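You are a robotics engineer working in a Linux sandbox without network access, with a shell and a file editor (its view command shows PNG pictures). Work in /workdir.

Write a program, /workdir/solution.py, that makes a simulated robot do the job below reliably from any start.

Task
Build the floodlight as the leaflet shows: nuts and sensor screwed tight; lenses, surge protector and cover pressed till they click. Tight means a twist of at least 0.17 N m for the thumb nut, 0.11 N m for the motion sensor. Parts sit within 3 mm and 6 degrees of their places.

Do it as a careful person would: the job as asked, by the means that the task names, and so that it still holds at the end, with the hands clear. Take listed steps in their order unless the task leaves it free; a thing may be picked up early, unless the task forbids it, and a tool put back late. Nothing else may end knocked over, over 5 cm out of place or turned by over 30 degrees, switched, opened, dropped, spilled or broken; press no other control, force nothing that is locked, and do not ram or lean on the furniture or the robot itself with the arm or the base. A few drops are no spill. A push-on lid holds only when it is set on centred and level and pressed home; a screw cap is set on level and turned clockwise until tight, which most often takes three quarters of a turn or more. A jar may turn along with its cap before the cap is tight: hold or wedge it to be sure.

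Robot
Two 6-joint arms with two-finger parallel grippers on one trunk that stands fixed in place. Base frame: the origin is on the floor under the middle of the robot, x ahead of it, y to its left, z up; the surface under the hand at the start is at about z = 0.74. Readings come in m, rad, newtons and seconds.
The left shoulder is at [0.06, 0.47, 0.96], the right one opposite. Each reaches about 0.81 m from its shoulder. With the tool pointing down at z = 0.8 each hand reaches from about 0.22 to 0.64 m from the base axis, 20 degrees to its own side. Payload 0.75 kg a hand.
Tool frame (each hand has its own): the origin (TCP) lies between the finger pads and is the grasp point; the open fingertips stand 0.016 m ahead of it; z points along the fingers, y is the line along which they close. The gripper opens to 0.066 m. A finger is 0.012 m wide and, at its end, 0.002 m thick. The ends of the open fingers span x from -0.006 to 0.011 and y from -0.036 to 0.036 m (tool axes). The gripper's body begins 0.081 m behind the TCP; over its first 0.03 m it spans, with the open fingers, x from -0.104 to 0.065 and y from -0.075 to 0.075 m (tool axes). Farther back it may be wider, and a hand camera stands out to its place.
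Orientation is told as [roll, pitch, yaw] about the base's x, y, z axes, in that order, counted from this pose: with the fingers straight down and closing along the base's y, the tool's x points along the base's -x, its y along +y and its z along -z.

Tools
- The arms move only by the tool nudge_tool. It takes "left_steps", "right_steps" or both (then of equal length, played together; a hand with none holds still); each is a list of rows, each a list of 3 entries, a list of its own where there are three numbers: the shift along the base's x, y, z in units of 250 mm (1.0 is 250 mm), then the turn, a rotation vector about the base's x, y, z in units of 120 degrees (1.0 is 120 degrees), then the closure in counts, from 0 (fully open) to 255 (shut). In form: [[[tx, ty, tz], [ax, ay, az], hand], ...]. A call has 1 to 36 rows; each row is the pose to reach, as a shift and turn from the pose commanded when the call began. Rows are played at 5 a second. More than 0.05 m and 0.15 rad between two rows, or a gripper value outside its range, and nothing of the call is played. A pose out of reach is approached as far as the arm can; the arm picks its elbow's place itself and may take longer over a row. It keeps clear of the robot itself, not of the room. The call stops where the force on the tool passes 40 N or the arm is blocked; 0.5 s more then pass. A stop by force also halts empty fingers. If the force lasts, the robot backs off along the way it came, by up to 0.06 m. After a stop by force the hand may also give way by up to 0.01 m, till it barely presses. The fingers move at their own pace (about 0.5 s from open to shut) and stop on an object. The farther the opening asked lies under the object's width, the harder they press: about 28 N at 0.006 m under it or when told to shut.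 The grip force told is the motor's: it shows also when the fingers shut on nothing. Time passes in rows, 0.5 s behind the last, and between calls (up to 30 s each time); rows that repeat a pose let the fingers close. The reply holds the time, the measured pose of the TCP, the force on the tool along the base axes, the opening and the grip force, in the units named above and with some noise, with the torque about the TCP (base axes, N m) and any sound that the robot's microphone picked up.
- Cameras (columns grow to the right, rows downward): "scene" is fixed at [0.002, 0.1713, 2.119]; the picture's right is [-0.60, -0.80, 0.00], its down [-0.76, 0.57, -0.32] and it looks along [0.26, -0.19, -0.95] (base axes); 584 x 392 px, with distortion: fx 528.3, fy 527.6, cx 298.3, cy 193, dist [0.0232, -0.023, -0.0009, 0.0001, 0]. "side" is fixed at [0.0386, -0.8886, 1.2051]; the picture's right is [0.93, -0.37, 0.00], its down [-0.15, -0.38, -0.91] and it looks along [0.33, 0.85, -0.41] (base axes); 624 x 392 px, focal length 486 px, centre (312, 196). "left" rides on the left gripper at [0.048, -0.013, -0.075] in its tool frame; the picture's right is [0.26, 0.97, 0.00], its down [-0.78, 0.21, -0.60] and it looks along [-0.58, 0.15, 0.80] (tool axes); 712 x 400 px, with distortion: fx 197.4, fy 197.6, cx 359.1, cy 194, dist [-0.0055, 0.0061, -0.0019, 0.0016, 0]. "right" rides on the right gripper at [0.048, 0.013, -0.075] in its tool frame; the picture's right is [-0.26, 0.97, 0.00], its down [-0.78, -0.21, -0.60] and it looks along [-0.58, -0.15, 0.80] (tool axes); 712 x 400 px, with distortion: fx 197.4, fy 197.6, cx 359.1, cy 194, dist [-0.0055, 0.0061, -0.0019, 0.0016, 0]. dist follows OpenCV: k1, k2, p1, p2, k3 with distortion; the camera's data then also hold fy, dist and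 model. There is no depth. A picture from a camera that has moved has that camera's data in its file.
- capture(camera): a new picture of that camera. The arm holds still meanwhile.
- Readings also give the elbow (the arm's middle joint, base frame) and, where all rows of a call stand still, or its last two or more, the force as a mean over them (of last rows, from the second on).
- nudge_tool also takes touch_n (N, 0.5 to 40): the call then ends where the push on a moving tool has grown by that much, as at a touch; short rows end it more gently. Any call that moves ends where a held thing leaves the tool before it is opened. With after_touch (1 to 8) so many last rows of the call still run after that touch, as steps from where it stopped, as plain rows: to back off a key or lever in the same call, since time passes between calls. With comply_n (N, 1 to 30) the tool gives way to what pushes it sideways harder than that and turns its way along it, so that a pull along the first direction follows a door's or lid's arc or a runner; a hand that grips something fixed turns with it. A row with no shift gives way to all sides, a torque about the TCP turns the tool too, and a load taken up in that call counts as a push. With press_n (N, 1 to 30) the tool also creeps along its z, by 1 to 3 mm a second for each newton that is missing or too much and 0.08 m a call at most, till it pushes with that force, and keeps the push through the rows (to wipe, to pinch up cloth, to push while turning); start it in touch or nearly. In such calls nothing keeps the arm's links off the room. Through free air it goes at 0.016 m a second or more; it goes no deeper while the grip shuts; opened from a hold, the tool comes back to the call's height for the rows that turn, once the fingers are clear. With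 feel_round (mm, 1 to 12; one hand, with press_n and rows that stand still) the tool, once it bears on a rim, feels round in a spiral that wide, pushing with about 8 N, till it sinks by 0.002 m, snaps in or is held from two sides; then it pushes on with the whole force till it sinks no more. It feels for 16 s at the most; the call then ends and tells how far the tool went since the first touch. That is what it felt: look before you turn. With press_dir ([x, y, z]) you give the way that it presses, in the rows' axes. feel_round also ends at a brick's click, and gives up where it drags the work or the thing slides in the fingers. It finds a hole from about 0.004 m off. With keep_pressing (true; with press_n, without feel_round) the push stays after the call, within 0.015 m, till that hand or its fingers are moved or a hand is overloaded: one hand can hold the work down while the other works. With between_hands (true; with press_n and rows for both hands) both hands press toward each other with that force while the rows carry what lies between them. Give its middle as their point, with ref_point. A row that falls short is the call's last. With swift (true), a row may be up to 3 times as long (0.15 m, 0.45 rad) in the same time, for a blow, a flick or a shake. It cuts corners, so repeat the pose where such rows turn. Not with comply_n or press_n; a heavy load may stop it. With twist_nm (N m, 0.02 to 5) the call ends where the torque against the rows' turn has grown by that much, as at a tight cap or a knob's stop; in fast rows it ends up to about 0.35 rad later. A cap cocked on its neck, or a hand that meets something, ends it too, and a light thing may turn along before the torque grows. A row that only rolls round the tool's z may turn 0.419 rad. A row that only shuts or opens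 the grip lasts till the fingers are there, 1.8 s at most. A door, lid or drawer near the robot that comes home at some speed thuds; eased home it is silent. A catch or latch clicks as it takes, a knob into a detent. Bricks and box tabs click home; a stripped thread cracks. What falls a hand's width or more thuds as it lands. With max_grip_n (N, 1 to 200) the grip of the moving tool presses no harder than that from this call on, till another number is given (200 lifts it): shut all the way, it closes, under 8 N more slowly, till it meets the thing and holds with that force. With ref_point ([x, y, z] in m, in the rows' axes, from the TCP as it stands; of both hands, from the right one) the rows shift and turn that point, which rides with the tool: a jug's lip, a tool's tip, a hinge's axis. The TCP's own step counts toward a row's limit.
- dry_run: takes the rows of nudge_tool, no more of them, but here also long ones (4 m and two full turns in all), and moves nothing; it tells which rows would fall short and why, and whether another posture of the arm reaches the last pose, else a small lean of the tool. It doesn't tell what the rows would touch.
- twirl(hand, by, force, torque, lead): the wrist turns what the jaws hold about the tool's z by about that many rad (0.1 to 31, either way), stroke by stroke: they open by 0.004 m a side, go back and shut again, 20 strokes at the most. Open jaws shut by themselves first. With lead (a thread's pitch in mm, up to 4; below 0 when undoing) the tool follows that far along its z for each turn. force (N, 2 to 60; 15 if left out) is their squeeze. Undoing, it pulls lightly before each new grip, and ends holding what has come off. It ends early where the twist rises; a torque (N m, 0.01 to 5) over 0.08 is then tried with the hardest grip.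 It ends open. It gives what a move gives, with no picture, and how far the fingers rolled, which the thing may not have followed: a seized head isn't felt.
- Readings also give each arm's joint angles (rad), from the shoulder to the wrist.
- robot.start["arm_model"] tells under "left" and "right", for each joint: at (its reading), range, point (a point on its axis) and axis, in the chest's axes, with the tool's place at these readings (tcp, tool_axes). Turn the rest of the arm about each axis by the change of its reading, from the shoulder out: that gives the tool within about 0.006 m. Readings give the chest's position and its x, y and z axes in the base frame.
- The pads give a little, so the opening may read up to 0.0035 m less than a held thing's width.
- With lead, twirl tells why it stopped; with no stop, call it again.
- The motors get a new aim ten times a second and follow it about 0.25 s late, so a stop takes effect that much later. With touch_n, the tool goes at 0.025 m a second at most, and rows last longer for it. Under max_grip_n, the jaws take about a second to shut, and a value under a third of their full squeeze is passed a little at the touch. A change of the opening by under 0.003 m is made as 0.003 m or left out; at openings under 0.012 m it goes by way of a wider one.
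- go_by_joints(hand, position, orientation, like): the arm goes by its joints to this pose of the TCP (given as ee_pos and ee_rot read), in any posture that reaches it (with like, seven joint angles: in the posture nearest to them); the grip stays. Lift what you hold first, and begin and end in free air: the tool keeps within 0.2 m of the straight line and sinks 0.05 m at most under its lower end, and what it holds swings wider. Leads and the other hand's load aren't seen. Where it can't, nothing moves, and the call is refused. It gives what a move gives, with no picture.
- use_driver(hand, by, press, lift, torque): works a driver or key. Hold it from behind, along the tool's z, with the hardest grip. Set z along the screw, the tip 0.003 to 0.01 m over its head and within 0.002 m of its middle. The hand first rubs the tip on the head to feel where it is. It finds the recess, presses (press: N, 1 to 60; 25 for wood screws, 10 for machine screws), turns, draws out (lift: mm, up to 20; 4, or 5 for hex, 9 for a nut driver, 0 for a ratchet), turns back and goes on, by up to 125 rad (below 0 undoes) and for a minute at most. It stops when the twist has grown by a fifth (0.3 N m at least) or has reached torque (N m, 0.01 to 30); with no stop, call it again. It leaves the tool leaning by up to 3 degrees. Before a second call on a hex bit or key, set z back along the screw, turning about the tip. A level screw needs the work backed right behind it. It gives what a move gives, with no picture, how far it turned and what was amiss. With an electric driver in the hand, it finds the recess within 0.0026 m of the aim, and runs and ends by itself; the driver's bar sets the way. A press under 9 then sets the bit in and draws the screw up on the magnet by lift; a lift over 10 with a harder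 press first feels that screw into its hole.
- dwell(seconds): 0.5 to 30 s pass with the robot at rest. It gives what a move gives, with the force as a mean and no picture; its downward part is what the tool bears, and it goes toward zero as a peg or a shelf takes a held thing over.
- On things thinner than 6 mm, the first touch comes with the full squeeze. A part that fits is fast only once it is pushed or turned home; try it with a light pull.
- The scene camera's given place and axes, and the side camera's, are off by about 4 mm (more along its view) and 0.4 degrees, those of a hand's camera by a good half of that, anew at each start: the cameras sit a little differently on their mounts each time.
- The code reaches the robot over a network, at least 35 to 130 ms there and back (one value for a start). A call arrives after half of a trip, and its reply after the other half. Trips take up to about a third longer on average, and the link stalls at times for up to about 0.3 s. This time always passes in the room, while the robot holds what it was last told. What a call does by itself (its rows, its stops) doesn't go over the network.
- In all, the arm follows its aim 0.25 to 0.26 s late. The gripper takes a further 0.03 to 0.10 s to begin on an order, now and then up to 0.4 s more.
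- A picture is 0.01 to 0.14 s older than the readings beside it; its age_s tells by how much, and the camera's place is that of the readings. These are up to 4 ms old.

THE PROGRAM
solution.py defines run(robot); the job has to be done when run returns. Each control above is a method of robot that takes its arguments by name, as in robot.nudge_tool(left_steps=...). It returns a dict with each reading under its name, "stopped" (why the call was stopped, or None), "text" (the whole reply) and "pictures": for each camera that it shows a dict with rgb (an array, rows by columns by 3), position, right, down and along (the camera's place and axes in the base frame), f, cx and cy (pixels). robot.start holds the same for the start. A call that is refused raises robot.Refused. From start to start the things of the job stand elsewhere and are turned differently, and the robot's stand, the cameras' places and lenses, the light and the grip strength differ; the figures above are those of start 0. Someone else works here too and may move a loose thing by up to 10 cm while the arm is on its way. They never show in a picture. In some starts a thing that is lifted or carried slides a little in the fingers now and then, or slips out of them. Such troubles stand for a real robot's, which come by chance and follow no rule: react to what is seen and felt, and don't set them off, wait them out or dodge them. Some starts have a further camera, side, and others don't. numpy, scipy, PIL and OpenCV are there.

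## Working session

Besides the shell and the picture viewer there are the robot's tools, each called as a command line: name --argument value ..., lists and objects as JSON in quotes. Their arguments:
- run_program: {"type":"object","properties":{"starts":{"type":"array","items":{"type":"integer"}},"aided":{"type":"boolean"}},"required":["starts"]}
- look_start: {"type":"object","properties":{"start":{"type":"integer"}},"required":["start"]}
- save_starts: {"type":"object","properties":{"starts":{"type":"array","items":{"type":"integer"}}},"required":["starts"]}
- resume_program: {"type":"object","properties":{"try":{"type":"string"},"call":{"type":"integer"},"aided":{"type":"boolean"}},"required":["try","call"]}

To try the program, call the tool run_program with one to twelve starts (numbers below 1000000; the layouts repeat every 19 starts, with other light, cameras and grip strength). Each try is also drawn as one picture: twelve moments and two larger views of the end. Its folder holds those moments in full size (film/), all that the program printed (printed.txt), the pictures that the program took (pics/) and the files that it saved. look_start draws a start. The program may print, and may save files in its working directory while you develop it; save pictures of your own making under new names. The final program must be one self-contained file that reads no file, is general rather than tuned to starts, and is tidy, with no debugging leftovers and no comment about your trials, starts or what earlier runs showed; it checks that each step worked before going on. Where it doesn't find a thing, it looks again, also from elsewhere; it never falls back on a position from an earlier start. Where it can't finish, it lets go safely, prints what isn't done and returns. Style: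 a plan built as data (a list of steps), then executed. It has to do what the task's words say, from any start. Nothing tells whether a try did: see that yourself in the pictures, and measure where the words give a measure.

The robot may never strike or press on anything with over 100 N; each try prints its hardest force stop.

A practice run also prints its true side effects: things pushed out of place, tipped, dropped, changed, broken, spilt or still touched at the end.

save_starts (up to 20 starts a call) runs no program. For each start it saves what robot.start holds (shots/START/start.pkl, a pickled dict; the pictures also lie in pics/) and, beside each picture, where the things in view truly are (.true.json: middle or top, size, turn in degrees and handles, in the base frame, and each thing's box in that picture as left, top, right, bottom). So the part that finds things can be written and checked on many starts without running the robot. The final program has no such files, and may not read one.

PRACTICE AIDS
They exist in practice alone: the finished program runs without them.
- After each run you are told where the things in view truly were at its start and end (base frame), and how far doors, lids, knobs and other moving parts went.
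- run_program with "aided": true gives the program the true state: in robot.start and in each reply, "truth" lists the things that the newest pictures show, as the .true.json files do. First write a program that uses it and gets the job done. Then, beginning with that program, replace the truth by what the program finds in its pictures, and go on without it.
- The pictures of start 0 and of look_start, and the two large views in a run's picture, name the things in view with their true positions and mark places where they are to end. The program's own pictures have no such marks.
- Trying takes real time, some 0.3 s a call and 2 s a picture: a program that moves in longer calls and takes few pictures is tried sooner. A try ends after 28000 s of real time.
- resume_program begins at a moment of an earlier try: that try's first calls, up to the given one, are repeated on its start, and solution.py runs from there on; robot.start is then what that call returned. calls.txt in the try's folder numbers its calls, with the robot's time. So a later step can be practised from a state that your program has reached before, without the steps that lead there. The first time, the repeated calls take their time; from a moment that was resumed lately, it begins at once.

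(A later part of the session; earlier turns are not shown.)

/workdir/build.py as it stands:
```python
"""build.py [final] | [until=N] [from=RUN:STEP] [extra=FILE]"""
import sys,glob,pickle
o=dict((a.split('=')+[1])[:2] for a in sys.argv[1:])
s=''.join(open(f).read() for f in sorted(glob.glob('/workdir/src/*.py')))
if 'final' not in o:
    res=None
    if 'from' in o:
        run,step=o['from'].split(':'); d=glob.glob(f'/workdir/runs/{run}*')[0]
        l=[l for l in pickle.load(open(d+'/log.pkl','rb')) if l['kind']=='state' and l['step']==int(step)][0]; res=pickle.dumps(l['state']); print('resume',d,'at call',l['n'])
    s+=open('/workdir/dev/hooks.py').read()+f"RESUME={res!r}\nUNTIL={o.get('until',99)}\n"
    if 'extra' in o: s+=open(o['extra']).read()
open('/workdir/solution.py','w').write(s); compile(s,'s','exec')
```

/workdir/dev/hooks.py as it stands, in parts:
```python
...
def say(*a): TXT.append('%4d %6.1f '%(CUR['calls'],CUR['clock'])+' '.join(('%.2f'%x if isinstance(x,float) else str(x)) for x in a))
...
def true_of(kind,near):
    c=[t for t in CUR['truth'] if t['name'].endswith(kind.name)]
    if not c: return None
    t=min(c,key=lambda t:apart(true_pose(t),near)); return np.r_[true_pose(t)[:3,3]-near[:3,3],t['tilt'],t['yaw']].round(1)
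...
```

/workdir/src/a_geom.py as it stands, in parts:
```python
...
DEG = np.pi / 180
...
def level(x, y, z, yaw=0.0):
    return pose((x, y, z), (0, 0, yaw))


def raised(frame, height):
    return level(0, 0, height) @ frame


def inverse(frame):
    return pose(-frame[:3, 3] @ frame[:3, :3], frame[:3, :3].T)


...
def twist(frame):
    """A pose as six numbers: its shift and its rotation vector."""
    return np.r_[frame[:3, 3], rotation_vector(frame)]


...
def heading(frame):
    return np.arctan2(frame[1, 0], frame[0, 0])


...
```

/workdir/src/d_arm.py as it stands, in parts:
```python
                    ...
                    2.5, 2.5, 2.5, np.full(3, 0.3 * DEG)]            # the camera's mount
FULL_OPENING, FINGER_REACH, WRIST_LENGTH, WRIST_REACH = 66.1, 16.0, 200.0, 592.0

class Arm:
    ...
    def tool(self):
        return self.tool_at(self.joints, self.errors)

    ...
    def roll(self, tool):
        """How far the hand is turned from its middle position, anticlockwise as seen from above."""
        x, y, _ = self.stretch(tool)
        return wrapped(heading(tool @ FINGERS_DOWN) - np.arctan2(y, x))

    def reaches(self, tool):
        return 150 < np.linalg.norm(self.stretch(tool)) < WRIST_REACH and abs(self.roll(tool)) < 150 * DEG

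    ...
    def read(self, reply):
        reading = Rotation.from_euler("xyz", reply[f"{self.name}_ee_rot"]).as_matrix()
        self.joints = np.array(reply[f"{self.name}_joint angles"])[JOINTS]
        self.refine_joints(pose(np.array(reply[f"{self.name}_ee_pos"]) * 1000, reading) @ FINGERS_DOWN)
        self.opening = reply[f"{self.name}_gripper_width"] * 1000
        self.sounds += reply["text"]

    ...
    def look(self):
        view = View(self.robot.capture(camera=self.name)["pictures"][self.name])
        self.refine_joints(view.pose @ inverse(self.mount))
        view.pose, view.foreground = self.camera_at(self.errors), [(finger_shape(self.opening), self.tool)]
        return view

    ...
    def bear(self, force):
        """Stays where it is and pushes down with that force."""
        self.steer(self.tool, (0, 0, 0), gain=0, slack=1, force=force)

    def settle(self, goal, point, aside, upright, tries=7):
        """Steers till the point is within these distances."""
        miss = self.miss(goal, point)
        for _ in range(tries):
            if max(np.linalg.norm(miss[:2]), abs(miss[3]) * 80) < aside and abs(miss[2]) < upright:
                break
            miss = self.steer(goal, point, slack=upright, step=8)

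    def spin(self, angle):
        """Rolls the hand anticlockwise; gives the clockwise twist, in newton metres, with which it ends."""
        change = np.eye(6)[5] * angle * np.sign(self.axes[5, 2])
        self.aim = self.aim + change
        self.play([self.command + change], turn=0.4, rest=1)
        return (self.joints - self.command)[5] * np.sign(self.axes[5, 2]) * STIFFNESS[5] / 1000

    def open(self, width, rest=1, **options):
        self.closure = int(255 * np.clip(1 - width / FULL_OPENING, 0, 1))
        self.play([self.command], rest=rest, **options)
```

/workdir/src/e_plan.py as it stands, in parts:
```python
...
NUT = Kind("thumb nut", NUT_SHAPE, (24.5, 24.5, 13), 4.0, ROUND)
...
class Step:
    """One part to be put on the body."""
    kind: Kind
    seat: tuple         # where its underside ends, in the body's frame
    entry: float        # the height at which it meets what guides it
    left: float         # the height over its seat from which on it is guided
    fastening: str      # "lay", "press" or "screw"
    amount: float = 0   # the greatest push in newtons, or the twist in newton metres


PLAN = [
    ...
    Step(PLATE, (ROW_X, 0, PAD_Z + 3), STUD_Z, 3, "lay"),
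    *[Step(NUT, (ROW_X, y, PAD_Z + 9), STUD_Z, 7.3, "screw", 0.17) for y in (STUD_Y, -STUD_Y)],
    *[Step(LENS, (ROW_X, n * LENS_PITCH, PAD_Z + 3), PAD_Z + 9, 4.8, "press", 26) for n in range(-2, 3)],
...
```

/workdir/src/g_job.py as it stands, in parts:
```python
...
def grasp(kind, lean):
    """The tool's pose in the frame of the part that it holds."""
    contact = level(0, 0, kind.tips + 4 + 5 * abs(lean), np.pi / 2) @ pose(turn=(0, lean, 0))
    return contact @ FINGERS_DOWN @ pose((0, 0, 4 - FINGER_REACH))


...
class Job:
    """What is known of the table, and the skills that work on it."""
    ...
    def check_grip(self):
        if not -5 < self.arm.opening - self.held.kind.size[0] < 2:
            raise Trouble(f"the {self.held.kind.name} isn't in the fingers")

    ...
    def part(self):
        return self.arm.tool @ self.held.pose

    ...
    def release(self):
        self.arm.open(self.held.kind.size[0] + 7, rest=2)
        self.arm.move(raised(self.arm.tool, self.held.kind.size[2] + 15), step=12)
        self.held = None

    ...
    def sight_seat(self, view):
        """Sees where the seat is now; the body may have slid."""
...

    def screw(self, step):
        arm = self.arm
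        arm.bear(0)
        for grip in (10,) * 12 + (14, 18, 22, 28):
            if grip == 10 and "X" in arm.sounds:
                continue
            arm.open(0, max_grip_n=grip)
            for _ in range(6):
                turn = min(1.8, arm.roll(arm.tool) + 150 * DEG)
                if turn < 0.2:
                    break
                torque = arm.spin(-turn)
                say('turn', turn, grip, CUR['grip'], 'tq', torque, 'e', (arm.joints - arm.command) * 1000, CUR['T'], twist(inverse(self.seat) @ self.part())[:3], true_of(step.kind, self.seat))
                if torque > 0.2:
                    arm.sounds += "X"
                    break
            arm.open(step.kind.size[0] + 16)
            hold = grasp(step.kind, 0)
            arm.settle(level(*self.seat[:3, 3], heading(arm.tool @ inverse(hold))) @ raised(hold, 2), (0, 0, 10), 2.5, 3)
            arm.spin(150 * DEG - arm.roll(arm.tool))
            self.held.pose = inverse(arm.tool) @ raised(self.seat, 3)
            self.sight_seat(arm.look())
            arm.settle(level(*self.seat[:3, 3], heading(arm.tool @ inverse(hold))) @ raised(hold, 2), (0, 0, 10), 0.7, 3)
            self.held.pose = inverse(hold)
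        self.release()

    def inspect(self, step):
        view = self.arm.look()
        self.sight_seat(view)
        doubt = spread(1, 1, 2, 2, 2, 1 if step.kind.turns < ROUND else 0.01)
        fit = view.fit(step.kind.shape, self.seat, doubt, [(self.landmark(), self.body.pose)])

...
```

```bash
cd /workdir; ./lg 016 2 99 'fit' | tail -n +8 | head -120
```

```text
 6 128.0 st [-0.3 -0.1 -1.9 -0.1] e [2 7 4 -1 -1 -2] F [0 -2 5]
 7 129.0 st [-0.9 1.7 -2.3 0.4] e [1 35 7 2 0 3] F [4 -9 -8]
 8 129.8 st [-0.5 0.7 -0.5 -0.2] e [1 31 9 3 -1 -3] F [4 -11 -5]
 9 130.6 st [-0.3 0.5 -0.5 -0. ] e [1 18 10 3 -1 -3] F [2 -3 -1]
 10 132.1 open (0,) 23.80 28.00
 11 136.9 mv l [386. 78. 834.] miss [1. -0.2 0.1 -0.1 -0.1 -0.4] e [0 6 14 0 -2 -7]
 12 136.9 held [0.14 0.31 19.65] part [-36.24 88.34 74.03 0.13 -0.17 -135.42] true [0.4 -0.2 -0. 0. 14. ]
 13 138.6 mv l [385. 79. 821.] miss [0.1 1. 0.2 0.1 -0.1 0.1] e [0 2 8 -3 -2 3]
 14 138.6 held [0.16 0.29 19.72] part [-36.97 88.66 60.91 0.06 0.04 -134.86] true [0.2 0.5 0.1 0. 15. ]
 15 139.8 st [0.2 0.6 1.7 0.1] e [0 -1 11 -5 -4 6] F [1 -1 4] z 56.8 true [-0. -0.4 0.2 0. 15. ]
 16 140.8 st [-0.5 1.1 1. -0.2] e [1 19 13 -6 -2 2] F [-2 2 -4] z 56.1 true [-0.3 0.1 0.9 0. 14. ]
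 17 141.6 st [-0.3 0.6 1.1 -0.2] e [1 19 11 -7 2 0] F [1 0 -1] z 56.2 true [-0.6 -0.4 0.8 0. 14. ]
 18 142.5 st [-0.1 0.5 1.3 0.2] e [0 18 10 -6 4 3] F [-3 5 -3] z 56.4 true [0.3 -0.3 0.6 0. 15. ]
 19 143.3 st [0.5 -0.2 2.8 0.2] e [0 17 6 -7 8 6] F [-6 8 -1] z 57.9 true [-0.4 -0.6 0.1 0. 15. ]
 20 144.3 st [0.6 -1.8 -0.4 -0.2] e [1 5 6 -5 0 2] F [-3 5 3] z 54.7 true [-0.4 -0. 0.3 1. 15. ]
 21 145.2 st [-1. -0.9 -1.5 -0.1] e [1 21 6 1 1 -2] F [3 -3 -2] z 53.6 true [-0.9 0.1 0.4 1. 15. ]
 22 146.2 st 1 [-0.2 0.2 -1.8 0.2] e [-1 5 7 3 -3 0] F [1 -1 4] z 48.3 true [-0.6 0. 0.7 0. 15. ]
 23 147.1 st 1 [-0.3 0.1 5.4 0.2] e [0 -5 7 1 5 2] F [1 0 13] z 47.5 true [-0.6 0.2 0.5 0. 15. ]
 24 147.9 st 1 [-0.2 0.1 5.4 0.2] e [0 -7 7 1 7 2] F [0 1 15] z 47.5 true [-0.7 0.2 0.5 0. 15. ]
 25 148.8 st 4 [-0.2 0.1 5.3 0.2] e [0 -13 3 1 7 2] F [-2 3 17] z 47.4 true [-0.7 0.2 0.6 0. 15. ]
 26 150.0 st 0 [-0.1 -0. 0.2 0.1] e [1 18 8 0 0 5] F [2 -2 2] z 47.7 true [-0.6 0.2 0.3 0. 15. ]
 27 151.0 open (0,) 24.10 12.10
 28 152.9 turn 1.80 10 12.40 tq 0.06 e [1.46 18.71 6.68 -1.04 1.8 5.71] [0.01, -0.07, 0.03] [0.63 -0.14 5.36] [-0.8 0.2 5.9 0. -89. ]
 29 154.3 turn 0.92 10 12.00 tq 0.05 e [1.22 18.28 7.87 -0.52 0.67 4.51] [-0.02, -0.27, 0.0] [0.77 -0.34 5.27] [-0.8 0.2 4.9 0. -141. ]
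 30 155.3 open (40.5,) 40.90 0.00
 33 160.5 st [0.3 -0.2 0.8 -0. ] e [1 7 7 -1 2 1] F [-6 6 2] z 42.1 true [-0.9 -0.3 4.9 0. -141. ]
 34 162.7 open (0,) 24.40 8.40
 35 164.5 turn 1.80 10 8.40 tq 0.13 e [1.35 7.83 9.36 -2.67 -1.41 12.31] [-0.14, -0.03, 0.09] [-0.17 0.09 1.62] [-0.2 0. 5.4 0. 118. ]
 36 166.6 turn 1.80 10 7.90 tq 0.11 e [2. 8.38 8.7 -3.05 -1.44 10.85] [0.14, -0.04, -0.02] [0.24 0.08 1.51] [-0.2 0. 5.4 0. 15. ]
 37 168.4 turn 1.64 10 8.90 tq 0.06 e [1.21 8.88 8.54 -1.21 -0.9 5.68] [-0.02, -0.26, 0.0] [0.04 -0.18 1.3 ] [-0.2 0. 5.4 0. -78. ]
 38 169.7 open (40.5,) 40.30 0.20
 41 174.7 st [0.3 0. -1.1 0. ] e [1 21 8 -5 0 6] F [-5 6 -2] z 45.2 true [-0.4 0.6 1.8 0. -78. ]
 42 176.9 open (0,) 24.10 7.90
 43 178.9 turn 1.80 10 8.90 tq 0.08 e [0.87 20.62 8.72 -2.48 0.72 7.78] [-0.24, -0.27, 0.04] [0.17 -0.16 0.9 ] [-0.4 0.1 4.5 0. 179. ]
 44 180.7 turn 1.80 10 8.10 tq 0.07 e [-0.86 21.15 8.16 -1.53 1.16 7.17] [0.04, -0.02, 0.03] [-0.37 -0.21 0.78] [-0.4 0.1 4.5 0. 77. ]
 45 182.6 turn 1.64 10 7.90 tq 0.07 e [-0.81 20.69 8.69 0.12 -1.9 7. ] [0.23, 0.03, -0.07] [-0.11 0.2 0.87] [-0.4 0.1 4.5 0. -16. ]
 46 183.8 open (40.5,) 41.20 0.00
 49 190.3 open (0,) 24.40 7.90
 50 192.2 turn 1.80 10 8.00 tq 0.15 e [0.43 19.07 9.11 -0.77 2.35 14.54] [-0.05, 0.01, 0.08] [0.43 -0.37 1.66] [-0.5 0. 4.6 0. -118. ]
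 51 194.0 turn 1.80 10 8.90 tq 0.06 e [-0.09 19.24 9.18 -1.63 1.74 6. ] [0.33, 0.09, 0.01] [0.16 -0.38 1.56] [-0.5 0. 3.6 0. 138. ]
 52 195.9 turn 1.64 10 8.30 tq 0.05 e [-0.31 18.36 10.89 0.1 -1.63 4.33] [0.16, -0.01, 0.01] [0.26 -0.25 1.55] [-0.5 0. 3.6 0. 45. ]
 53 196.9 open (40.5,) 40.30 0.00
 56 203.4 open (0,) 24.10 8.20
 57 205.2 turn 1.80 10 7.80 tq 0.16 e [1.42 17.72 9.78 -1.51 3.72 15.16] [-0.35, -0.16, 0.12] [0.76 -0.49 2.19] [-0.3 -0.2 3.6 0. -57. ]
 58 207.1 turn 1.80 10 7.80 tq 0.07 e [-0.92 18.56 10.06 -1.59 1.52 6.37] [0.34, 0.25, -0.02] [-0.25 -0.27 1.69] [-0.3 -0.2 2.6 0. -161. ]
 59 209.0 turn 1.64 10 8.00 tq 0.03 e [-0.24 19.18 9.66 -1.12 -2.84 3.29] [0.23, 0.01, -0.05] [0.13 0.56 1.47] [-0.3 -0.2 2.6 0. 105. ]
 60 210.2 open (40.5,) 40.90 0.10
 63 215.1 st [0.1 -0.5 -1.1 0. ] e [1 20 13 -1 -10 -2] F [8 -10 -2] z 43.5 true [0.3 -0.9 0.5 0. 105. ]
 64 217.3 open (0,) 24.10 8.30
 65 219.2 turn 1.80 10 8.60 tq 0.06 e [0.89 20.74 10.76 -0.99 -2.61 5.91] [-0.2, -0.3, 0.04] [0.44 -0.59 1.19] [-0.2 0. 2.4 0. 3. ]
 66 221.0 turn 1.80 10 8.20 tq 0.08 e [0.68 21.79 9.11 -2.94 -0.93 7.21] [0.3, 0.12, -0.02] [0.11 -0.63 1.09] [-0.2 0. 2.4 0. -99. ]
 67 222.9 turn 1.64 10 8.40 tq 0.06 e [0.43 22.07 8.3 0.45 -0.82 5.71] [0.0, -0.1, 0.0] [0.52 -0.58 1.17] [-1.2 0. 1.4 0. 168. ]
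 68 224.1 open (40.5,) 40.90 0.00
 71 229.0 st [0.8 -1. 0.6 0.1] e [1 21 7 0 -3 1] F [3 -2 -1] z 44.7 true [-1.2 0.1 -1.7 0. 168. ]
 72 229.8 st [-0.1 -0.7 0.6 0.1] e [0 18 7 3 -2 1] F [1 0 -1] z 44.8 true [-0.3 -0.1 -1.8 0. 168. ]
 73 230.9 st [-0.2 -0.8 0.5 0.1] e [1 18 7 5 -5 1] F [2 -2 0] z 44.7 true [-0.2 -0.1 -1.7 0. 168. ]
 74 231.7 st [-0.7 0.7 0.5 0. ] e [1 18 8 3 -1 3] F [-3 1 -3] z 44.7 true [0.3 -1.7 -1.7 0. 168. ]
 75 232.5 st [-0.8 0.9 0.9 0. ] e [1 19 6 4 7 2] F [-6 7 -1] z 45.0 true [0.4 -1.8 -2. 0. 168. ]
 76 233.4 st [0.5 -0.2 0.4 0.1] e [0 17 9 4 -2 4] F [4 -4 -1] z 44.5 true [-0.9 -0.7 -1.5 0. 168. ]
 77 235.8 open (0,) 24.40 8.30
 78 237.6 turn 1.80 10 8.50 tq 0.10 e [2.72 17.03 10.93 0.53 -0.53 10.05] [0.12, 0.33, 0.09] [0.37 -0.41 2.12] [-0.2 -0.3 1.3 0. 67. ]
 79 240.0 turn 1.80 10 8.30 tq 0.06 e [2.08 17.81 9.36 -1.8 1.23 6.16] [0.16, 0.02, -0.01] [-0.25 -0.42 2.14] [-0.2 -0.3 1.3 0. -35. ]
 80 241.8 turn 1.63 10 8.20 tq 0.05 e [1.79 18.29 7.85 1.03 -1.1 4.34] [0.2, 0.02, 0.02] [0.11 0.39 2.29] [-0.2 -0.3 1.3 0. -128. ]
 81 243.1 open (40.5,) 40.30 0.00
 84 249.4 open (0,) 24.10 8.50
 85 251.3 turn 1.80 10 7.90 tq 0.15 e [2.99 16.98 11.83 0.6 -2.02 14.1 ] [-0.38, -0.09, 0.14] [0.55 -0.43 1.88] [-0.3 -0.3 0.3 0. 130. ]
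 86 253.1 turn 1.80 10 8.40 tq 0.06 e [1.29 17.41 11. -0.18 -0.27 5.41] [0.26, 0.08, 0.0] [-0.33 -0.62 1.89] [-0.3 -0.3 0.3 0. 27. ]
 87 255.3 TEXT nudge_tool stopped in row 6 (left hand): the held thing left the tool; the commanded pose is now the measured one ['stopped in row 6 (left hand): the held thing left the tool; the commanded pose is now the measured one']
 87 255.3 TROUBLE the left arm has stopped: stopped in row 6 (left hand): the held thing left the tool; the commanded pose is now the measured one
 87 255.3 Traceback (most recent call last):
 File "solution.py", line 1096, in run
 try: (_resume if RESUME else _run)(Spy(robot))
 ~~~~~~~~~~~~~~~~~~~~~~~~~~~~~^^^^^^^^^^^^
 File "solution.py", line 1091, in _resume
 for s in PLAN[len(j.done):]: j.carry_out(s)
 ~~~~~~~~~~~^^^
 File "solution.py", line 1046, in g
 r=f(self,*a,**k)
 File "solution.py", line 994, in carry_out
 getattr(self, step.fastening)(step)
 ~~~~~~~~~~~~~~~~~~~~~~~~~~~~~^^^^^^
 File "solution.py", line 968, in screw
 torque = arm.spin(-turn)
 File "solution.py", line 626, in spin
 self.play([self.command + change], turn=0.4, rest=1)
 ~~~~~~~~~^^^^^^^^^^^^^^^^^^^^^^^^^^^^^^^^^^^^^^^^^^^
 File "solution.py", line 1046, in g
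 r=f(self,*a,**k)
 File "solution.py", line 574, in play
 raise Trouble(f"the {self.name} arm has stopped: {reply['stopped'] or 'out of reach'}")
<run_path>.Trouble: the left arm has stopped: stopped in row 6 (left hand): the held thing left the tool; the commanded pose is now the measured one
```

```bash
cd /workdir; tail -5 runs/016_start0/calls.txt | cut -c1-200
python3 - <<'E'
import pickle
L=pickle.load(open('/workdir/runs/016_start0/log.pkl','rb'))
p=[l for l in L if l['kind']=='play' and l['n']==86][0]
open('/workdir/dev/x6.py','w').write(f'''
def _exp(j,step):
    a=j.arms[0]; j.arm=a; a.command=a.aim=np.array({p['cmd'][-1].tolist()}); a.closure=255
    near=level(385,78,782)
    a.open(0,max_grip_n=28,rest=3)
    for i in range(40):
        tq=a.spin(-0.05 if i<4 else -0.025)
        say('tq',tq,'grip',CUR['grip'],'q5 %.3f'%a.joints[5],(a.joints-a.command)*1000,CUR['T'],a.tool[:3,3],true_of(NUT,near))
Job.carry_out=_exp
''')
E
python3 build.py from=014:2 until=3 extra=dev/x6.py
```

```text
166 246.8 s capture
167 249.4 s nudge_tool
168 251.3 s nudge_tool
169 253.1 s nudge_tool
170 255.3 s nudge_tool
resume /workdir/runs/014_start0 at call 83
```

resume_program --try "016_start0" --call 169 --aided true

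```text
start 0: the program ran to its end; ended at 297 s after 42 calls; force stops 1, the hardest at 40 N; side effects: flood nut is still touched; picture: runs/017_start0/film.png
truly, at the start (base frame, m): diode board middle [0.392, 0.252, 0.757], turned 0.0 degrees; lens plate middle [0.392, 0.328, 0.759], turned 0.0 degrees; lamp driver middle [0.348, -0.447, 0.751], turned 45.0 degrees; thumb nut middle [0.241, 0.001, 0.746], turned -111.0 degrees; thumb nut middle [0.553, 0.067, 0.746], turned -136.0 degrees; frosted lens middle [0.288, 0.159, 0.749], turned 27.0 degrees; frosted lens middle [0.382, -0.37, 0.749], turned 159.0 degrees; frosted lens middle [0.253, -0.408, 0.749], turned 67.0 degrees; frosted lens middle [0.257, -0.066, 0.749], turned 4.0 degrees; frosted lens middle [0.431, -0.465, 0.749], turned -112.0 degrees; surge protector middle [0.591, -0.383, 0.752], turned -111.0 degrees; gear cover middle [0.347, -0.283, 0.755], turned 158.0 degrees; motion sensor middle [0.638, -0.2, 0.755], turned 79.0 degrees; floodlight body middle [0.422, -0.001, 0.766], turned -90.0 degrees; leaflet middle [0.712, 0.074, 0.873], turned -91.0 degrees
truly, at the end (base frame, m): diode board middle [0.374, 0.003, 0.782], turned -89.0 degrees; lens plate middle [0.374, 0.003, 0.786], turned -89.0 degrees; lamp driver middle [0.348, -0.447, 0.751], turned 45.0 degrees; thumb nut middle [0.373, 0.091, 0.801], turned -6.0 degrees; thumb nut middle [0.553, 0.067, 0.746], turned -136.0 degrees; frosted lens middle [0.288, 0.159, 0.749], turned 27.0 degrees; frosted lens middle [0.382, -0.37, 0.749], turned 159.0 degrees; frosted lens middle [0.253, -0.408, 0.749], turned 67.0 degrees; frosted lens middle [0.257, -0.066, 0.749], turned 4.0 degrees; frosted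 lens middle [0.431, -0.465, 0.749], turned -112.0 degrees; surge protector middle [0.591, -0.383, 0.752], turned -111.0 degrees; gear cover middle [0.347, -0.283, 0.755], turned 158.0 degrees; motion sensor middle [0.638, -0.2, 0.755], turned 79.0 degrees; floodlight body middle [0.411, 0.014, 0.774], turned -89.0 degrees; leaflet middle [0.712, 0.074, 0.873], turned -91.0 degrees
st=1)
              ^^^^^^^^^^^^^
  File "solution.py", line 1046, in g
    r=f(self,*a,**k)
  File "solution.py", line 583, in move
    self.play(commands, **options)
    ~~~~~~~~~^^^^^^^^^^^^^^^^^^^^^
  File "solution.py", line 1046, in g
    r=f(self,*a,**k)
  File "solution.py", line 574, in play
    raise Trouble(f"the {self.name} arm has stopped: {reply['stopped'] or 'out of reach'}")
<run_path>.Trouble: the left arm has stopped: stopped in row 4 (left hand): the force on the tool passed its limit at 40 N (the readings are from after the stop); the commanded pose is now the measured one

calls 42 clock 297.4
```

```bash
cd /workdir; ./lg 017 | head -70
```

```text
 1 254.5 open (0,) 23.50 27.10
 2 255.6 tq 0.09 grip 27.10 q5 -0.952 [0.95 17.8 10.26 0.31 -0.29 8.84] [-0.26, -0.49, 0.05] [383.44 78.67 803.61] [-2. 0. 0. 0. 25.]
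 3 256.7 tq 0.09 grip 26.90 q5 -1.003 [0.74 17.78 10.33 0.95 -0.41 8.38] [0.01, -0.16, 0.03] [383.44 78.66 803.6 ] [-2. 0. 0. 0. 22.]
 4 257.7 tq 0.09 grip 27.00 q5 -1.052 [0.47 17.75 10.41 1.75 -0.52 8.76] [-0.24, -0.49, 0.06] [383.43 78.66 803.59] [-2. 0. 0. 0. 19.]
 5 258.8 tq 0.17 grip 27.40 q5 -1.094 [1.98 17.78 10.55 -2.71 -1.74 16.43] [0.06, -0.07, 0.06] [383.57 78.54 803.54] [-2. 0. 0. 0. 16.]
 6 259.8 tq 0.09 grip 27.30 q5 -1.127 [1.29 18.17 9.89 -0.71 -0.77 8.84] [-0.04, -0.16, 0.09] [383.55 78.56 803.52] [-2. 0. 0. 0. 15.]
 7 260.8 tq 0.15 grip 26.60 q5 -1.147 [0.6 18.07 9.78 1.34 -0.42 14.21] [-0.07, -0.2, 0.05] [383.52 78.57 803.6 ] [-2. 0. 0. 0. 14.]
 8 261.8 tq 0.18 grip 27.80 q5 -1.168 [1.2 17.97 9.91 -0.46 -0.67 17.67] [-0.19, -0.38, 0.08] [383.55 78.56 803.61] [-2. 0. 0. 0. 12.]
 9 262.9 tq 0.16 grip 26.80 q5 -1.195 [1.13 17.61 10.59 -0.21 -1.7 15.48] [-0.16, -0.37, 0.12] [383.56 78.54 803.61] [-2. 0. 0. 0. 11.]
 10 263.9 tq 0.14 grip 27.40 q5 -1.222 [0.26 18.13 9.69 1.88 -0.7 13.66] [-0.16, -0.31, 0.14] [383.63 78.56 803.59] [-2. 0. 0. 0. 9.]
 11 264.9 tq 0.16 grip 27.40 q5 -1.246 [0.34 18.32 9.31 1.62 -0.18 14.91] [-0.17, -0.34, 0.09] [383.63 78.57 803.6 ] [-2. 0. 0. 0. 8.]
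 12 266.0 tq 0.26 grip 27.20 q5 -1.261 [0.88 18.76 8.45 0.45 1.31 25.08] [-0.45, -0.2, 0.27] [383.53 78.59 803.6 ] [-2. 0. 0. 0. 7.]
 13 267.0 tq 0.22 grip 27.50 q5 -1.290 [0.89 18.75 8.45 -0.05 0.96 21.3 ] [-0.17, -0.31, 0.14] [383.64 78.59 803.61] [-2. 0. 0. 0. 6.]
 14 268.1 tq 0.28 grip 27.40 q5 -1.309 [1.13 18.36 9.13 -0.66 -0.07 26.89] [-0.43, -0.16, 0.27] [383.65 78.56 803.62] [-2. 0. 0. 0. 5.]
 15 269.1 tq 0.25 grip 27.60 q5 -1.337 [0.37 18.89 8.22 1.51 1.19 24.14] [-0.13, -0.3, 0.16] [383.64 78.58 803.6 ] [-2. 0. 0. 0. 3.]
 16 270.1 tq 0.25 grip 26.70 q5 -1.362 [-0.38 19.04 8.39 3.25 -0.17 23.59] [0.4, 0.25, 0.12] [383.81 78.48 803.48] [-2. 0. 0. 0. 2.]
 17 271.1 tq 0.34 grip 27.30 q5 -1.378 [0.45 18.63 8.69 0.87 0.27 32.57] [-0.4, -0.23, 0.35] [383.73 78.58 803.6 ] [-2. 0. 0. 0. 1.]
 18 272.2 tq 0.23 grip 27.10 q5 -1.414 [-0.35 18.41 8.8 2.77 -0.01 21.92] [0.39, 0.28, 0.16] [383.82 78.59 803.68] [-2. 0. 0. 0. 0.]
 19 273.2 tq 0.30 grip 27.00 q5 -1.432 [0.52 17.72 10.02 0.29 -1.1 28.96] [-0.35, -0.15, 0.3] [383.76 78.66 803.71] [-2. 0. 0. 0. 0.]
 20 274.2 tq 0.23 grip 26.60 q5 -1.463 [-0.04 18.58 8.37 0.28 1.3 22.52] [-0.4, -0.23, 0.32] [383.94 78.88 803.71] [-2. 0. 0. 0. 0.]
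 21 275.2 tq 0.21 grip 27.00 q5 -1.490 [-1.13 18.38 8.85 2.28 0.35 20.53] [-0.09, -0.26, 0.17] [384.13 78.96 803.69] [-2. 0. 0. 0. -1.]
 22 276.3 tq 0.22 grip 26.70 q5 -1.515 [-1.58 18.7 8.24 2.32 0.94 21.08] [0.21, -0.01, 0.13] [384.33 79.08 803.69] [-2. 0. 0. 0. -1.]
 23 277.4 tq 0.23 grip 27.20 q5 -1.539 [-0.91 19.39 7.6 -0.08 0.34 21.95] [0.3, 0.07, 0.13] [384.54 78.96 803.51] [-2. 0. 0. 0. -1.]
 24 278.4 tq 0.24 grip 26.70 q5 -1.563 [-0.55 19.25 7.85 0.04 -0.49 23.22] [-0.05, -0.17, 0.15] [384.45 78.75 803.51] [-2. 0. 0. 0. -1.]
 25 279.4 tq 0.23 grip 27.20 q5 -1.589 [-1.03 18.97 8.46 2.34 -1.37 21.73] [0.06, -0.12, 0.14] [384.33 78.64 803.49] [-2. 0. 0. 0. -2.]
 26 280.6 tq 0.32 grip 26.90 q5 -1.605 [-0.41 19.24 7.88 0.12 -0.23 30.46] [-0.23, -0.08, 0.28] [384.34 78.75 803.51] [-2. 0. 0. 0. -2.]
 27 281.6 tq 0.28 grip 27.60 q5 -1.634 [-1.13 19.58 6.97 2.52 0.88 26.63] [0.03, -0.15, 0.2] [384.32 78.68 803.58] [-2. 0. 0. 0. -2.]
 28 282.7 tq 0.32 grip 26.40 q5 -1.655 [-1.45 19.1 7.87 2.72 -0.34 31.23] [-0.28, -0.07, 0.34] [384.42 78.76 803.58] [-2. 0. 0. 0. -3.]
 29 283.7 tq 0.33 grip 26.70 q5 -1.679 [-1.74 18.99 8.05 3.11 -0.95 31.76] [0.05, -0.1, 0.21] [384.54 78.75 803.59] [-2. 0. 0. 0. -3.]
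 30 284.7 tq 0.39 grip 26.70 q5 -1.698 [-1.23 19.44 7.12 0.84 0.34 37.44] [-0.24, -0.03, 0.34] [384.64 78.85 803.61] [-2. 0. 0. 0. -4.]
 31 285.8 tq 0.29 grip 26.90 q5 -1.733 [-2.52 20.14 5.88 3.29 1.91 28.07] [-0.1, -0.24, 0.27] [384.8 78.99 803.58] [-2. 0. 0. 0. -4.]
 32 286.8 tq 0.38 grip 27.50 q5 -1.750 [-2.04 19.64 6.76 1.51 0.28 36.35] [-0.22, -0.08, 0.4] [384.93 78.97 803.6 ] [-2. 0. 0. 0. -5.]
 33 287.8 tq 0.28 grip 26.70 q5 -1.784 [-3.81 19.89 6.01 4.19 1.03 26.46] [0.01, 0.2, 0.31] [385.29 79.19 803.67] [-2. 0. 0. 0. -5.]
 34 288.9 tq 0.41 grip 26.50 q5 -1.797 [-2.31 19.89 5.86 -0.18 1.11 38.97] [-0.14, 0.0, 0.37] [385.33 79.17 803.71] [-2. 0. 0. 0. -5.]
 35 289.9 tq 0.31 grip 26.90 q5 -1.831 [-3.98 19.44 6.8 3.13 -0.85 29.86] [0.29, 0.07, 0.25] [385.62 79.23 803.69] [-2. 0. 0. 0. -6.]
 36 290.9 tq 0.32 grip 27.20 q5 -1.855 [-4.44 19.74 5.91 3.55 -0.03 31.21] [0.22, 0.22, 0.28] [385.8 79.26 803.77] [-2. 0. 0. 0. -6.]
 37 292.0 tq 0.14 grip 27.10 q5 -1.898 [-4.37 20.28 5.2 1.6 -1.24 13.21] [0.29, 0.15, 0.04] [386.3 79.16 803.68] [-2. 0. 0. 0. -6.]
 38 293.0 tq 0.20 grip 26.40 q5 -1.916 [-4.58 19.71 5.86 0.21 -2.85 19.68] [0.43, 0.11, 0.09] [386.69 79.24 803.79] [-2. 0. 0. 0. -6.]
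 39 294.0 tq 0.17 grip 26.50 q5 -1.944 [-4.78 19.16 6.91 -0.4 -5.3 16.73] [0.33, 0.14, 0.11] [386.99 79.22 803.79] [-2. 0. 0. 0. -6.]
 40 295.1 tq 0.17 grip 26.00 q5 -1.969 [-5.3 19.68 7.06 1.1 -7.37 16.5 ] [0.37, 0.21, 0.11] [387.17 79. 803.49] [-2. 0. 0. 0. -7.]
 41 296.1 tq 0.21 grip 25.10 q5 -1.991 [-5.4 20.27 5.95 1.32 -5.8 20.36] [-0.13, -0.39, 0.11] [387.16 79.03 803.48] [-2. 0. 0. 0. -7.]
 42 297.4 TEXT nudge_tool stopped in row 4 (left hand): the force on the tool passed its limit at 40 N (the readings are from after the stop); the commanded pose is now the measured one ['stops so far: 1, the hardest at 40 N', 'stopped in row 4 (left hand): the force on the tool passed its limit at 40 N (the readings are from af
 42 297.4 TROUBLE the left arm has stopped: stopped in row 4 (left hand): the force on the tool passed its limit at 40 N (the readings are from after the stop); the commanded pose is now the measured one
 42 297.4 Traceback (most recent call last):
 File "solution.py", line 1096, in run
 try: (_resume if RESUME else _run)(Spy(robot))
 ~~~~~~~~~~~~~~~~~~~~~~~~~~~~~^^^^^^^^^^^^
 File "solution.py", line 1092, in _resume
 j.use(None)
 ~~~~~^^^^^^
 File "solution.py", line 743, in use
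 self.park(self.arm)
 ~~~~~~~~~^^^^^^^^^^
 File "solution.py", line 748, in park
 arm.travel(level(300, 600 * side, TABLE + 270, 0.4 * side) @ FINGERS_DOWN, TABLE + 170)
 ~~~~~~~~~~^^^^^^^^^^^^^^^^^^^^^^^^^^^^^^^^^^^^^^^^^^^^^^^^^^^^^^^^^^^^^^^^^^^^^^^^^^^^^
 File "solution.py", line 587, in travel
 self.move(*[raised(tool, height - tool[2, 3]) for tool in (self.tool, goal) if tool[2, 3] < height - 3],
 ~~~~~~~~~^^^^^^^^^^^^^^^^^^^^^^^^^^^^^^^^^^^^^^^^^^^^^^^^^^^^^^^^^^^^^^^^^^^^^^^^^^^^^^^^^^^^^^^^^^^^^^^
 goal, rest=1)
 ^^^^^^^^^^^^^
 File "solution.py", line 1046, in g
 r=f(self,*a,**k)
 File "solution.py", line 583, in move
 self.play(commands, **options)
 ~~~~~~~~~^^^^^^^^^^^^^^^^^^^^^
 File "solution.py", line 1046, in g
 r=f(self,*a,**k)
 File "solution.py", line 574, in play
 raise Trouble(f"the {self.name} arm has stopped: {reply['stopped'] or 'out of reach'}")
```

```bash
cd /workdir
python3 - <<'E'
p='src/g_job.py'; s=open(p).read()
a=s.index('    def screw(self'); b=s.index('    def inspect(self')
s=s[:a]+'''    def regrip(self, kind):
        """Lets go of a part on its thread, winds the wrist back and takes it again."""
        arm, hold = self.arm, raised(grasp(kind, 0), 2)

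        def centre(aside):
            arm.settle(level(*self.seat[:3, 3], heading(arm.tool @ inverse(hold))) @ hold, (0, 0, 10), aside, 3)

        arm.open(kind.size[0] + 16)
        centre(2.5)
        arm.spin(ROLL_RANGE - arm.roll(arm.tool))
        self.held.pose = inverse(arm.tool) @ raised(self.seat, 3)
        self.sight_seat(arm.look())
        centre(1.0)
        arm.bear(0)
        arm.open(0)
        self.check_grip()

    def screw(self, step):
        arm, turned, torques = self.arm, 0.0, [0.0]
        arm.bear(0)
        while np.mean(torques[-3:]) < 1.55 * step.amount and sum(t > step.amount for t in torques[-12:]) < 9:
            if arm.roll(arm.tool) < 0.1 - ROLL_RANGE:
                self.regrip(step.kind)
            free = step.turns * 2 * np.pi - 0.8 - turned
            angle = 0.06 if torques[-1] > 0.07 else max(free, 0.2)
            angle = min(angle, arm.roll(arm.tool) + ROLL_RANGE)
            torques.append(arm.spin(-angle) - 0.06)
            turned += angle
            say('turn', turned, CUR['grip'], 'tq', torques[-1], 'e', ((arm.joints - arm.command) * 1000).round(), CUR['T'], twist(inverse(self.seat) @ self.part())[:3], true_of(step.kind, self.seat))
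        arm.spin(0.03)
        self.release()

'''+s[b:]
open(p,'w').write(s)
p='src/d_arm.py'; s=open(p).read()
s=s.replace("< 150 * DEG","< ROLL_RANGE").replace("FULL_OPENING, FINGER_REACH,","ROLL_RANGE = 155 * DEG\nFULL_OPENING, FINGER_REACH,",1)
open(p,'w').write(s)
p='src/e_plan.py'; s=open(p).read()
s=s.replace("twist in newton metres\n","twist in newton metres\n    turns: float = 0    # how many turns its thread runs freely\n").replace('"screw", 0.17)','"screw", 0.17, 6)')
open(p,'w').write(s)
E
python3 build.py from=014:2 until=13
```

```text
resume /workdir/runs/014_start0 at call 83
```

resume_program --try "014_start0" --call 83 --aided true

```text
start 0: the program ran to its end; ended at 658 s after 387 calls; force stops 1, the hardest at 40 N; side effects: none; picture: runs/018_start0/film.png
truly, at the start (base frame, m): diode board middle [0.392, 0.252, 0.757], turned 0.0 degrees; lens plate middle [0.392, 0.328, 0.759], turned 0.0 degrees; lamp driver middle [0.348, -0.447, 0.751], turned 45.0 degrees; thumb nut middle [0.241, 0.001, 0.746], turned -111.0 degrees; thumb nut middle [0.553, 0.067, 0.746], turned -136.0 degrees; frosted lens middle [0.288, 0.159, 0.749], turned 27.0 degrees; frosted lens middle [0.382, -0.37, 0.749], turned 159.0 degrees; frosted lens middle [0.253, -0.408, 0.749], turned 67.0 degrees; frosted lens middle [0.257, -0.066, 0.749], turned 4.0 degrees; frosted lens middle [0.431, -0.465, 0.749], turned -112.0 degrees; surge protector middle [0.591, -0.383, 0.752], turned -111.0 degrees; gear cover middle [0.347, -0.283, 0.755], turned 158.0 degrees; motion sensor middle [0.638, -0.2, 0.755], turned 79.0 degrees; floodlight body middle [0.422, -0.001, 0.766], turned -90.0 degrees; leaflet middle [0.712, 0.074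, 0.873], turned -91.0 degrees
truly, at the end (base frame, m): diode board middle [0.383, -0.012, 0.774], turned -90.0 degrees; lens plate middle [0.383, -0.011, 0.779], turned -90.0 degrees; lamp driver middle [0.348, -0.447, 0.751], turned 45.0 degrees; thumb nut middle [0.382, 0.077, 0.788], turned -5.0 degrees; thumb nut middle [0.384, -0.099, 0.788], turned -20.0 degrees; frosted lens middle [0.383, -0.011, 0.785], turned 2.0 degrees; frosted lens middle [0.384, -0.071, 0.785], turned -134.0 degrees; frosted lens middle [0.383, 0.049, 0.785], turned -1.0 degrees; frosted lens middle [0.383, 0.019, 0.785], turned 60.0 degrees; frosted lens middle [0.384, -0.041, 0.785], turned -31.0 degrees; surge protector middle [0.591, -0.383, 0.752], turned -111.0 degrees; gear cover middle [0.347, -0.283, 0.755], turned 158.0 degrees; motion sensor middle [0.638, -0.2, 0.755], turned 79.0 degrees; floodlight body middle [0.42, -0.002, 0.766], turned -90.0 degrees; leaflet middle [0.712, 0.074, 0.873], turned -91.0 degrees; open polybag middle [0.413, 0.96, 0.779]
elf,*a,**k)
  File "solution.py", line 608, in steer
    self.play([self.aim + lead + self.load], step=8, rest=int(force > 5))
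    ~~~~~~~~~^^^^^^^^^^^^^^^^^^^^^^^^^^^^^^^^^^^^^^^^^^^^^^^^^^^^^^^^^^^^
  File "solution.py", line 1054, in g
    r=f(self,*a,**k)
  File "solution.py", line 575, in play
    raise Trouble(f"the {self.name} arm has stopped: {reply['stopped'] or 'out of reach'}")
<run_path>.Trouble: the right arm has stopped: stopped in row 3 (right hand): the force on the tool passed its limit at 40 N (the readings are from after the stop); the commanded pose is now the measured one

calls 387 clock 657.9
```

```bash
cd /workdir; ./lg 018 2 4 'fit| st |open' | head -120
```

```text
 0 0.0 STEP 2 thumb nut
 0 0.0 PICK thumb nut [241. 1. 740.] left lean 0.00 yaw 189.00 cost 3.88
 1 124.0 mv l [243. 2. 816.] miss [-1. 0.8 -0.3 0. -0. 0. ] e [2 2 11 -1 -4 3]
 2 124.0 found [241.02 1.05 739.87] true [-0. -0.1 0.1 0. -111. ]
 3 125.7 mv l [242. 1. 776.] miss [0.7 -0.1 -1.6 -0. 0.1 -0.1] e [-3 9 3 2 -2 -5]
 4 125.7 found [241.18 0.92 740.04] true [-0.2 0.1 -0. 0. -111. ]
 5 127.1 mv l [241. 3. 761.] miss [-0.2 1.9 -2.2 0.6 0.2 -0.1] e [0 11 2 -1 8 -2]
 8 134.2 mv l [385. 79. 834.] miss [0.1 0.2 -0.3 -0.1 -0.3 -0. ] e [2 2 22 -3 -8 1]
 9 134.2 held [-0.06 0.22 20.44] part [-37.07 88.69 73.74 0.29 -0.23 -135.19] true [0.2 -0.6 -0.7 0. 15. ]
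 10 135.8 mv l [384. 79. 820.] miss [-0.7 1. -1.7 0.2 -0. 0.3] e [1 5 10 -2 -4 6]
 11 135.8 held [-0.25 0.19 20.74] part [-37.69 88.77 58.78 -0.02 0.33 -134.72] true [-0.2 0.4 0.2 0. 15. ]
 23 148.3 turn 2.80 28.10 tq -0.02 e [-0. 19. 7. -2. -3. 3.] [0.15, -0.35, -0.03] [-0.06 0.1 5.45] [0.1 0.2 5. 0. -146. ]
 33 163.3 turn 8.21 27.60 tq -0.03 e [1. 19. 13. -2. 1. 3.] [0.32, 0.16, -0.01] [-1.25 1.37 2.93] [-0.4 0. 5.5 0. -97. ]
 41 176.1 turn 13.61 28.60 tq -0.01 e [1. 19. 10. -1. -3. 5.] [0.13, -0.17, -0.03] [1.81 -1.45 2.23] [-0.6 -0.1 4.4 0. -46. ]
 47 187.1 turn 19.02 27.30 tq -0.03 e [1. 21. 10. -1. -2. 3.] [-0.22, -0.33, 0.05] [-0.31 -0.07 2.8 ] [-0. -0.1 3.6 0. 7. ]
 54 199.4 turn 24.43 27.20 tq -0.02 e [-1. 18. 11. -1. -3. 4.] [0.13, -0.13, 0.02] [-0.36 1.7 2.26] [0.2 -0.3 2.5 0. 57. ]
 60 210.5 turn 29.84 27.90 tq 0.01 e [1. 22. 10. -1. -0. 7.] [0.22, -0.04, -0.03] [1.54 -0.92 2.19] [-1.8 -0.3 1.4 0. 107. ]
 68 223.2 turn 35.26 27.90 tq -0.05 e [1. 18. 10. 0. -4. 1.] [0.27, -0.03, 0.0] [0.95 -1.88 2.56] [0.4 -0.4 0.4 0. 158. ]
 74 232.5 turn 36.90 27.90 tq -0.01 e [2. 21. 6. -3. 1. 5.] [0.4, 0.13, -0.02] [-0.04 -0.18 2.64] [0.4 -0.3 0.2 0. 65. ]
 75 233.6 turn 37.10 28.10 tq 0.02 e [2. 20. 7. -2. -1. 8.] [0.01, -0.21, 0.0] [0.07 -0.22 2.64] [0.4 -0.3 0.2 0. 53. ]
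 76 234.6 turn 37.30 28.00 tq 0.00 e [2. 20. 7. -3. 0. 6.] [0.22, 0.02, 0.03] [0.06 -0.25 2.64] [0.4 -0.3 0.2 0. 42. ]
 77 235.7 turn 37.50 28.10 tq 0.02 e [2. 21. 6. -3. 1. 8.] [-0.07, -0.29, 0.01] [-0. -0.34 2.65] [0.4 -0.3 0.2 0. 31. ]
 78 236.7 turn 37.70 27.60 tq 0.07 e [2. 21. 5. -3. 3. 13.] [-0.14, -0.38, 0.1] [0. -0.37 2.65] [0.4 -0.3 0.2 0. 19. ]
 79 237.7 turn 37.76 28.40 tq 0.04 e [2. 21. 6. -2. 1. 9.] [-0.11, -0.42, 0.09] [0.02 -0.34 2.64] [0.4 -0.3 0.2 0. 16. ]
 80 238.8 turn 37.96 28.00 tq 0.20 e [1. 21. 6. -1. 1. 25.] [0.41, 0.08, 0.16] [0.07 -0.37 2.63] [0.4 -0.3 0.2 0. 6. ]
 81 239.8 turn 38.02 27.90 tq 0.15 e [1. 20. 8. -2. -1. 20.] [0.42, 0.09, 0.18] [0.01 -0.21 2.64] [0.4 -0.3 0.2 0. 2. ]
 82 240.8 turn 38.08 27.80 tq 0.25 e [1. 21. 6. -1. 1. 30.] [0.43, 0.17, 0.19] [-0.05 -0.24 2.62] [0.4 -0.3 0.2 0. 0. ]
 83 241.9 turn 38.14 27.80 tq 0.22 e [-0. 19. 9. 2. -2. 26.] [0.32, -0.02, 0.24] [-0.05 -0.26 2.6 ] [0.4 -0.3 0.2 0. -3. ]
 84 242.9 turn 38.20 27.70 tq 0.41 e [0. 20. 8. -0. -1. 45.] [0.24, 0.27, 0.35] [-0.11 -0.42 2.62] [0.4 -0.3 0.2 0. -4. ]
 87 246.8 mv l [383. 79. 831.] miss [0.2 0.5 -1.7 0.2 -0.1 0.1] e [0 34 17 -3 -2 3]
 88 246.8 DONE thumb nut true [0.5 -0. 0. 0. -5. ]
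 88 246.8 STEP 3 thumb nut
 88 246.8 PICK thumb nut [553. 67. 740.] left lean -15.00 yaw -46.00 cost 4.76
 89 250.9 mv l [548. 73. 811.] miss [-1.2 2. -5.1 0.5 0.3 0.1] e [0 9 12 -5 -2 3]
 90 250.9 found [552.44 66.88 740.09] true [0.6 0.1 -0.1 0. -136. ]
 91 252.5 mv l [550. 71. 777.] miss [0. 1.6 -2.1 0.5 0.3 0.1] e [-2 13 5 -5 14 2]
 92 252.5 found [552.64 66.89 739.95] true [0.4 0.1 0. 0. -136. ]
 93 253.9 mv l [551. 70. 765.] miss [0.8 0.7 0.7 0.2 -0.2 -0.1] e [0 4 11 -4 0 -2]
 95 256.2 PUT [235. 50. 740.]
 96 261.0 mv l [238. 52. 775.] miss [0.1 0.3 0.8 0.1 -0.1 -0.2] e [0 3 3 -3 3 0]
 101 266.4 mv l [236. 55. 785.] miss [-1.1 0.8 -1.5 0.1 0.3 0. ] e [1 32 6 3 0 -2]
 101 266.4 PICK thumb nut [235. 50. 740.] right lean 0.00 yaw 165.00 cost 3.85
 102 273.1 mv l [298. 598. 1013.] miss [-1.7 -1.8 3.4 0.3 -0.8 -0.4] e [2 4 10 3 -1 -7]
 103 279.6 mv r [236. 47. 814.] miss [-1.5 -2.3 -1.7 -0.4 0.1 0.2] e [2 2 16 -1 -2 -2]
 104 279.6 found [233.22 49.41 739.89] true [0.8 1.6 0.1 0. 120. ]
 105 281.1 mv r [235. 49. 779.] miss [1.4 -0.3 1.4 0. -0.1 0.2] e [-4 3 3 -1 3 -6]
 106 281.1 found [232.93 49.67 739.8 ] true [1.1 1.3 0.2 0. 120. ]
 107 282.6 mv r [235. 49. 763.] miss [1.7 -0.4 -0. 0. -0.1 0.2] e [-4 5 4 -1 -1 -6]
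 113 292.2 mv r [385. -97. 831.] miss [1.6 1.1 -1.7 -0.1 0.1 0.2] e [0 41 -9 1 6 -5]
 114 292.2 held [-0.79 0.34 18.64] part [-36.31 -86.83 71.85 -0.22 -0.12 -44.43] true [-0.3 -0.4 0.1 0. 0. ]
 115 294.3 mv r [385. -97. 819.] miss [0.8 0.6 -0.3 0.3 -0.1 -0.1] e [-3 5 16 3 -5 0]
 116 294.3 held [-0.83 0.4 18.68] part [-36.26 -86.78 59.98 -0.2 -0.54 -45.04] true [-0.4 -0.4 1. 0. 0. ]
 129 307.9 turn 2.61 28.00 tq -0.01 e [-2. 18. 9. 1. -1. -5.] [0.06, 0.11, 0.01] [0.76 -0.81 5.91] [-0.5 0.3 5.5 0. -150. ]
 137 320.7 turn 8.02 28.60 tq -0.03 e [-1. 19. 8. -0. -5. -3.] [0.07, 0.09, 0.05] [-0.1 -0.57 2.52] [-1. 0.2 5.4 0. -96. ]
 144 332.7 turn 13.43 27.80 tq 0.02 e [2. 19. 7. 2. 2. -7.] [-0.23, 0.47, 0.04] [-2.11 1.17 2.71] [-1.1 0.5 4.2 0. -47. ]
 151 344.6 turn 18.83 27.90 tq 0.02 e [3. 17. 10. 1. -0. -7.] [-0.25, 0.42, 0.06] [-0.39 1.17 2.64] [-0.6 0.6 3.2 0. 1. ]
 157 355.9 turn 24.24 28.20 tq -0.01 e [2. 20. 9. 2. -1. -5.] [0.09, 0.14, 0.01] [-0.61 0.06 2.59] [-0.9 0.9 1.9 0. 50. ]
 163 366.9 turn 29.65 28.30 tq 0.04 e [3. 20. 8. 1. -1. -10.] [-0.15, 0.01, 0.07] [-0.54 0.11 3.08] [-0.9 0.9 1.2 0. 103. ]
 170 379.0 turn 35.05 27.80 tq 0.01 e [4. 19. 8. 2. -1. -7.] [0.05, 0.15, 0.03] [-1.03 -0.98 2.51] [-1.9 -0.2 0.1 0. 156. ]
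 179 391.4 turn 36.90 28.00 tq 0.02 e [0. 18. 8. 2. 1. -7.] [0.38, -0.32, 0.03] [0.3 0.18 0.68] [-0.2 0.2 0.5 0. 50. ]
 180 392.4 turn 37.10 27.50 tq -0.02 e [0. 19. 6. 2. 4. -4.] [0.38, -0.15, 0.07] [0.42 0.1 0.7 ] [-1.2 0.2 0.5 0. 38. ]
 181 393.4 turn 37.30 28.20 tq 0.03 e [1. 19. 7. -1. 2. -8.] [0.27, -0.1, 0.09] [0.71 0.12 0.7 ] [-1.2 0.2 0.5 0. 27. ]
 182 394.5 turn 37.50 28.40 tq 0.02 e [1. 19. 6. 0. 3. -8.] [0.39, -0.02, 0.09] [0.8 -0.08 0.71] [-1.2 0.2 0.5 0. 16. ]
 183 395.5 turn 37.70 27.80 tq 0.06 e [1. 18. 8. 1. 1. -12.] [0.36, -0.14, 0.13] [0.8 -0.26 0.72] [-1.2 0.2 0.5 0. 4. ]
 184 396.5 turn 37.90 27.80 tq 0.11 e [1. 19. 7. 0. 3. -17.] [0.45, -0.11, 0.23] [0.9 -0.49 0.83] [-1.2 0.2 0.5 0. -7. ]
 185 397.6 turn 37.96 28.10 tq 0.19 e [1. 19. 6. 1. 4. -24.] [0.44, -0.14, 0.2] [0.87 -0.55 0.83] [-1.2 0.2 0.5 0. -10. ]
 186 398.6 turn 38.02 28.30 tq 0.19 e [0. 19. 6. 2. 3. -24.] [-0.36, 0.38, 0.14] [0.85 -0.48 0.73] [-0.2 0.2 0.5 0. -13. ]
 187 399.6 turn 38.08 27.90 tq 0.26 e [1. 19. 7. 1. 3. -31.] [0.46, -0.09, 0.31] [0.87 -0.64 0.73] [-0.2 0.2 0.5 0. -16. ]
 188 400.7 turn 38.14 27.50 tq 0.31 e [1. 19. 6. 0. 4. -35.] [0.44, -0.13, 0.25] [0.85 -0.8 0.84] [-0.2 0.2 0.5 0. -19. ]
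 189 401.7 turn 38.20 28.10 tq 0.26 e [1. 20. 5. 0. 4. -31.] [-0.29, 0.39, 0.2] [0.97 -0.43 0.73] [-0.2 0.2 0.5 0. -20. ]
 192 405.6 mv r [384. -98. 831.] miss [-0.2 0.5 -1.6 0.1 -0. -0.1] e [-1 33 19 1 -7 2]
 193 405.6 DONE thumb nut true [-0.8 -0. 0. 0. -21. ]
```

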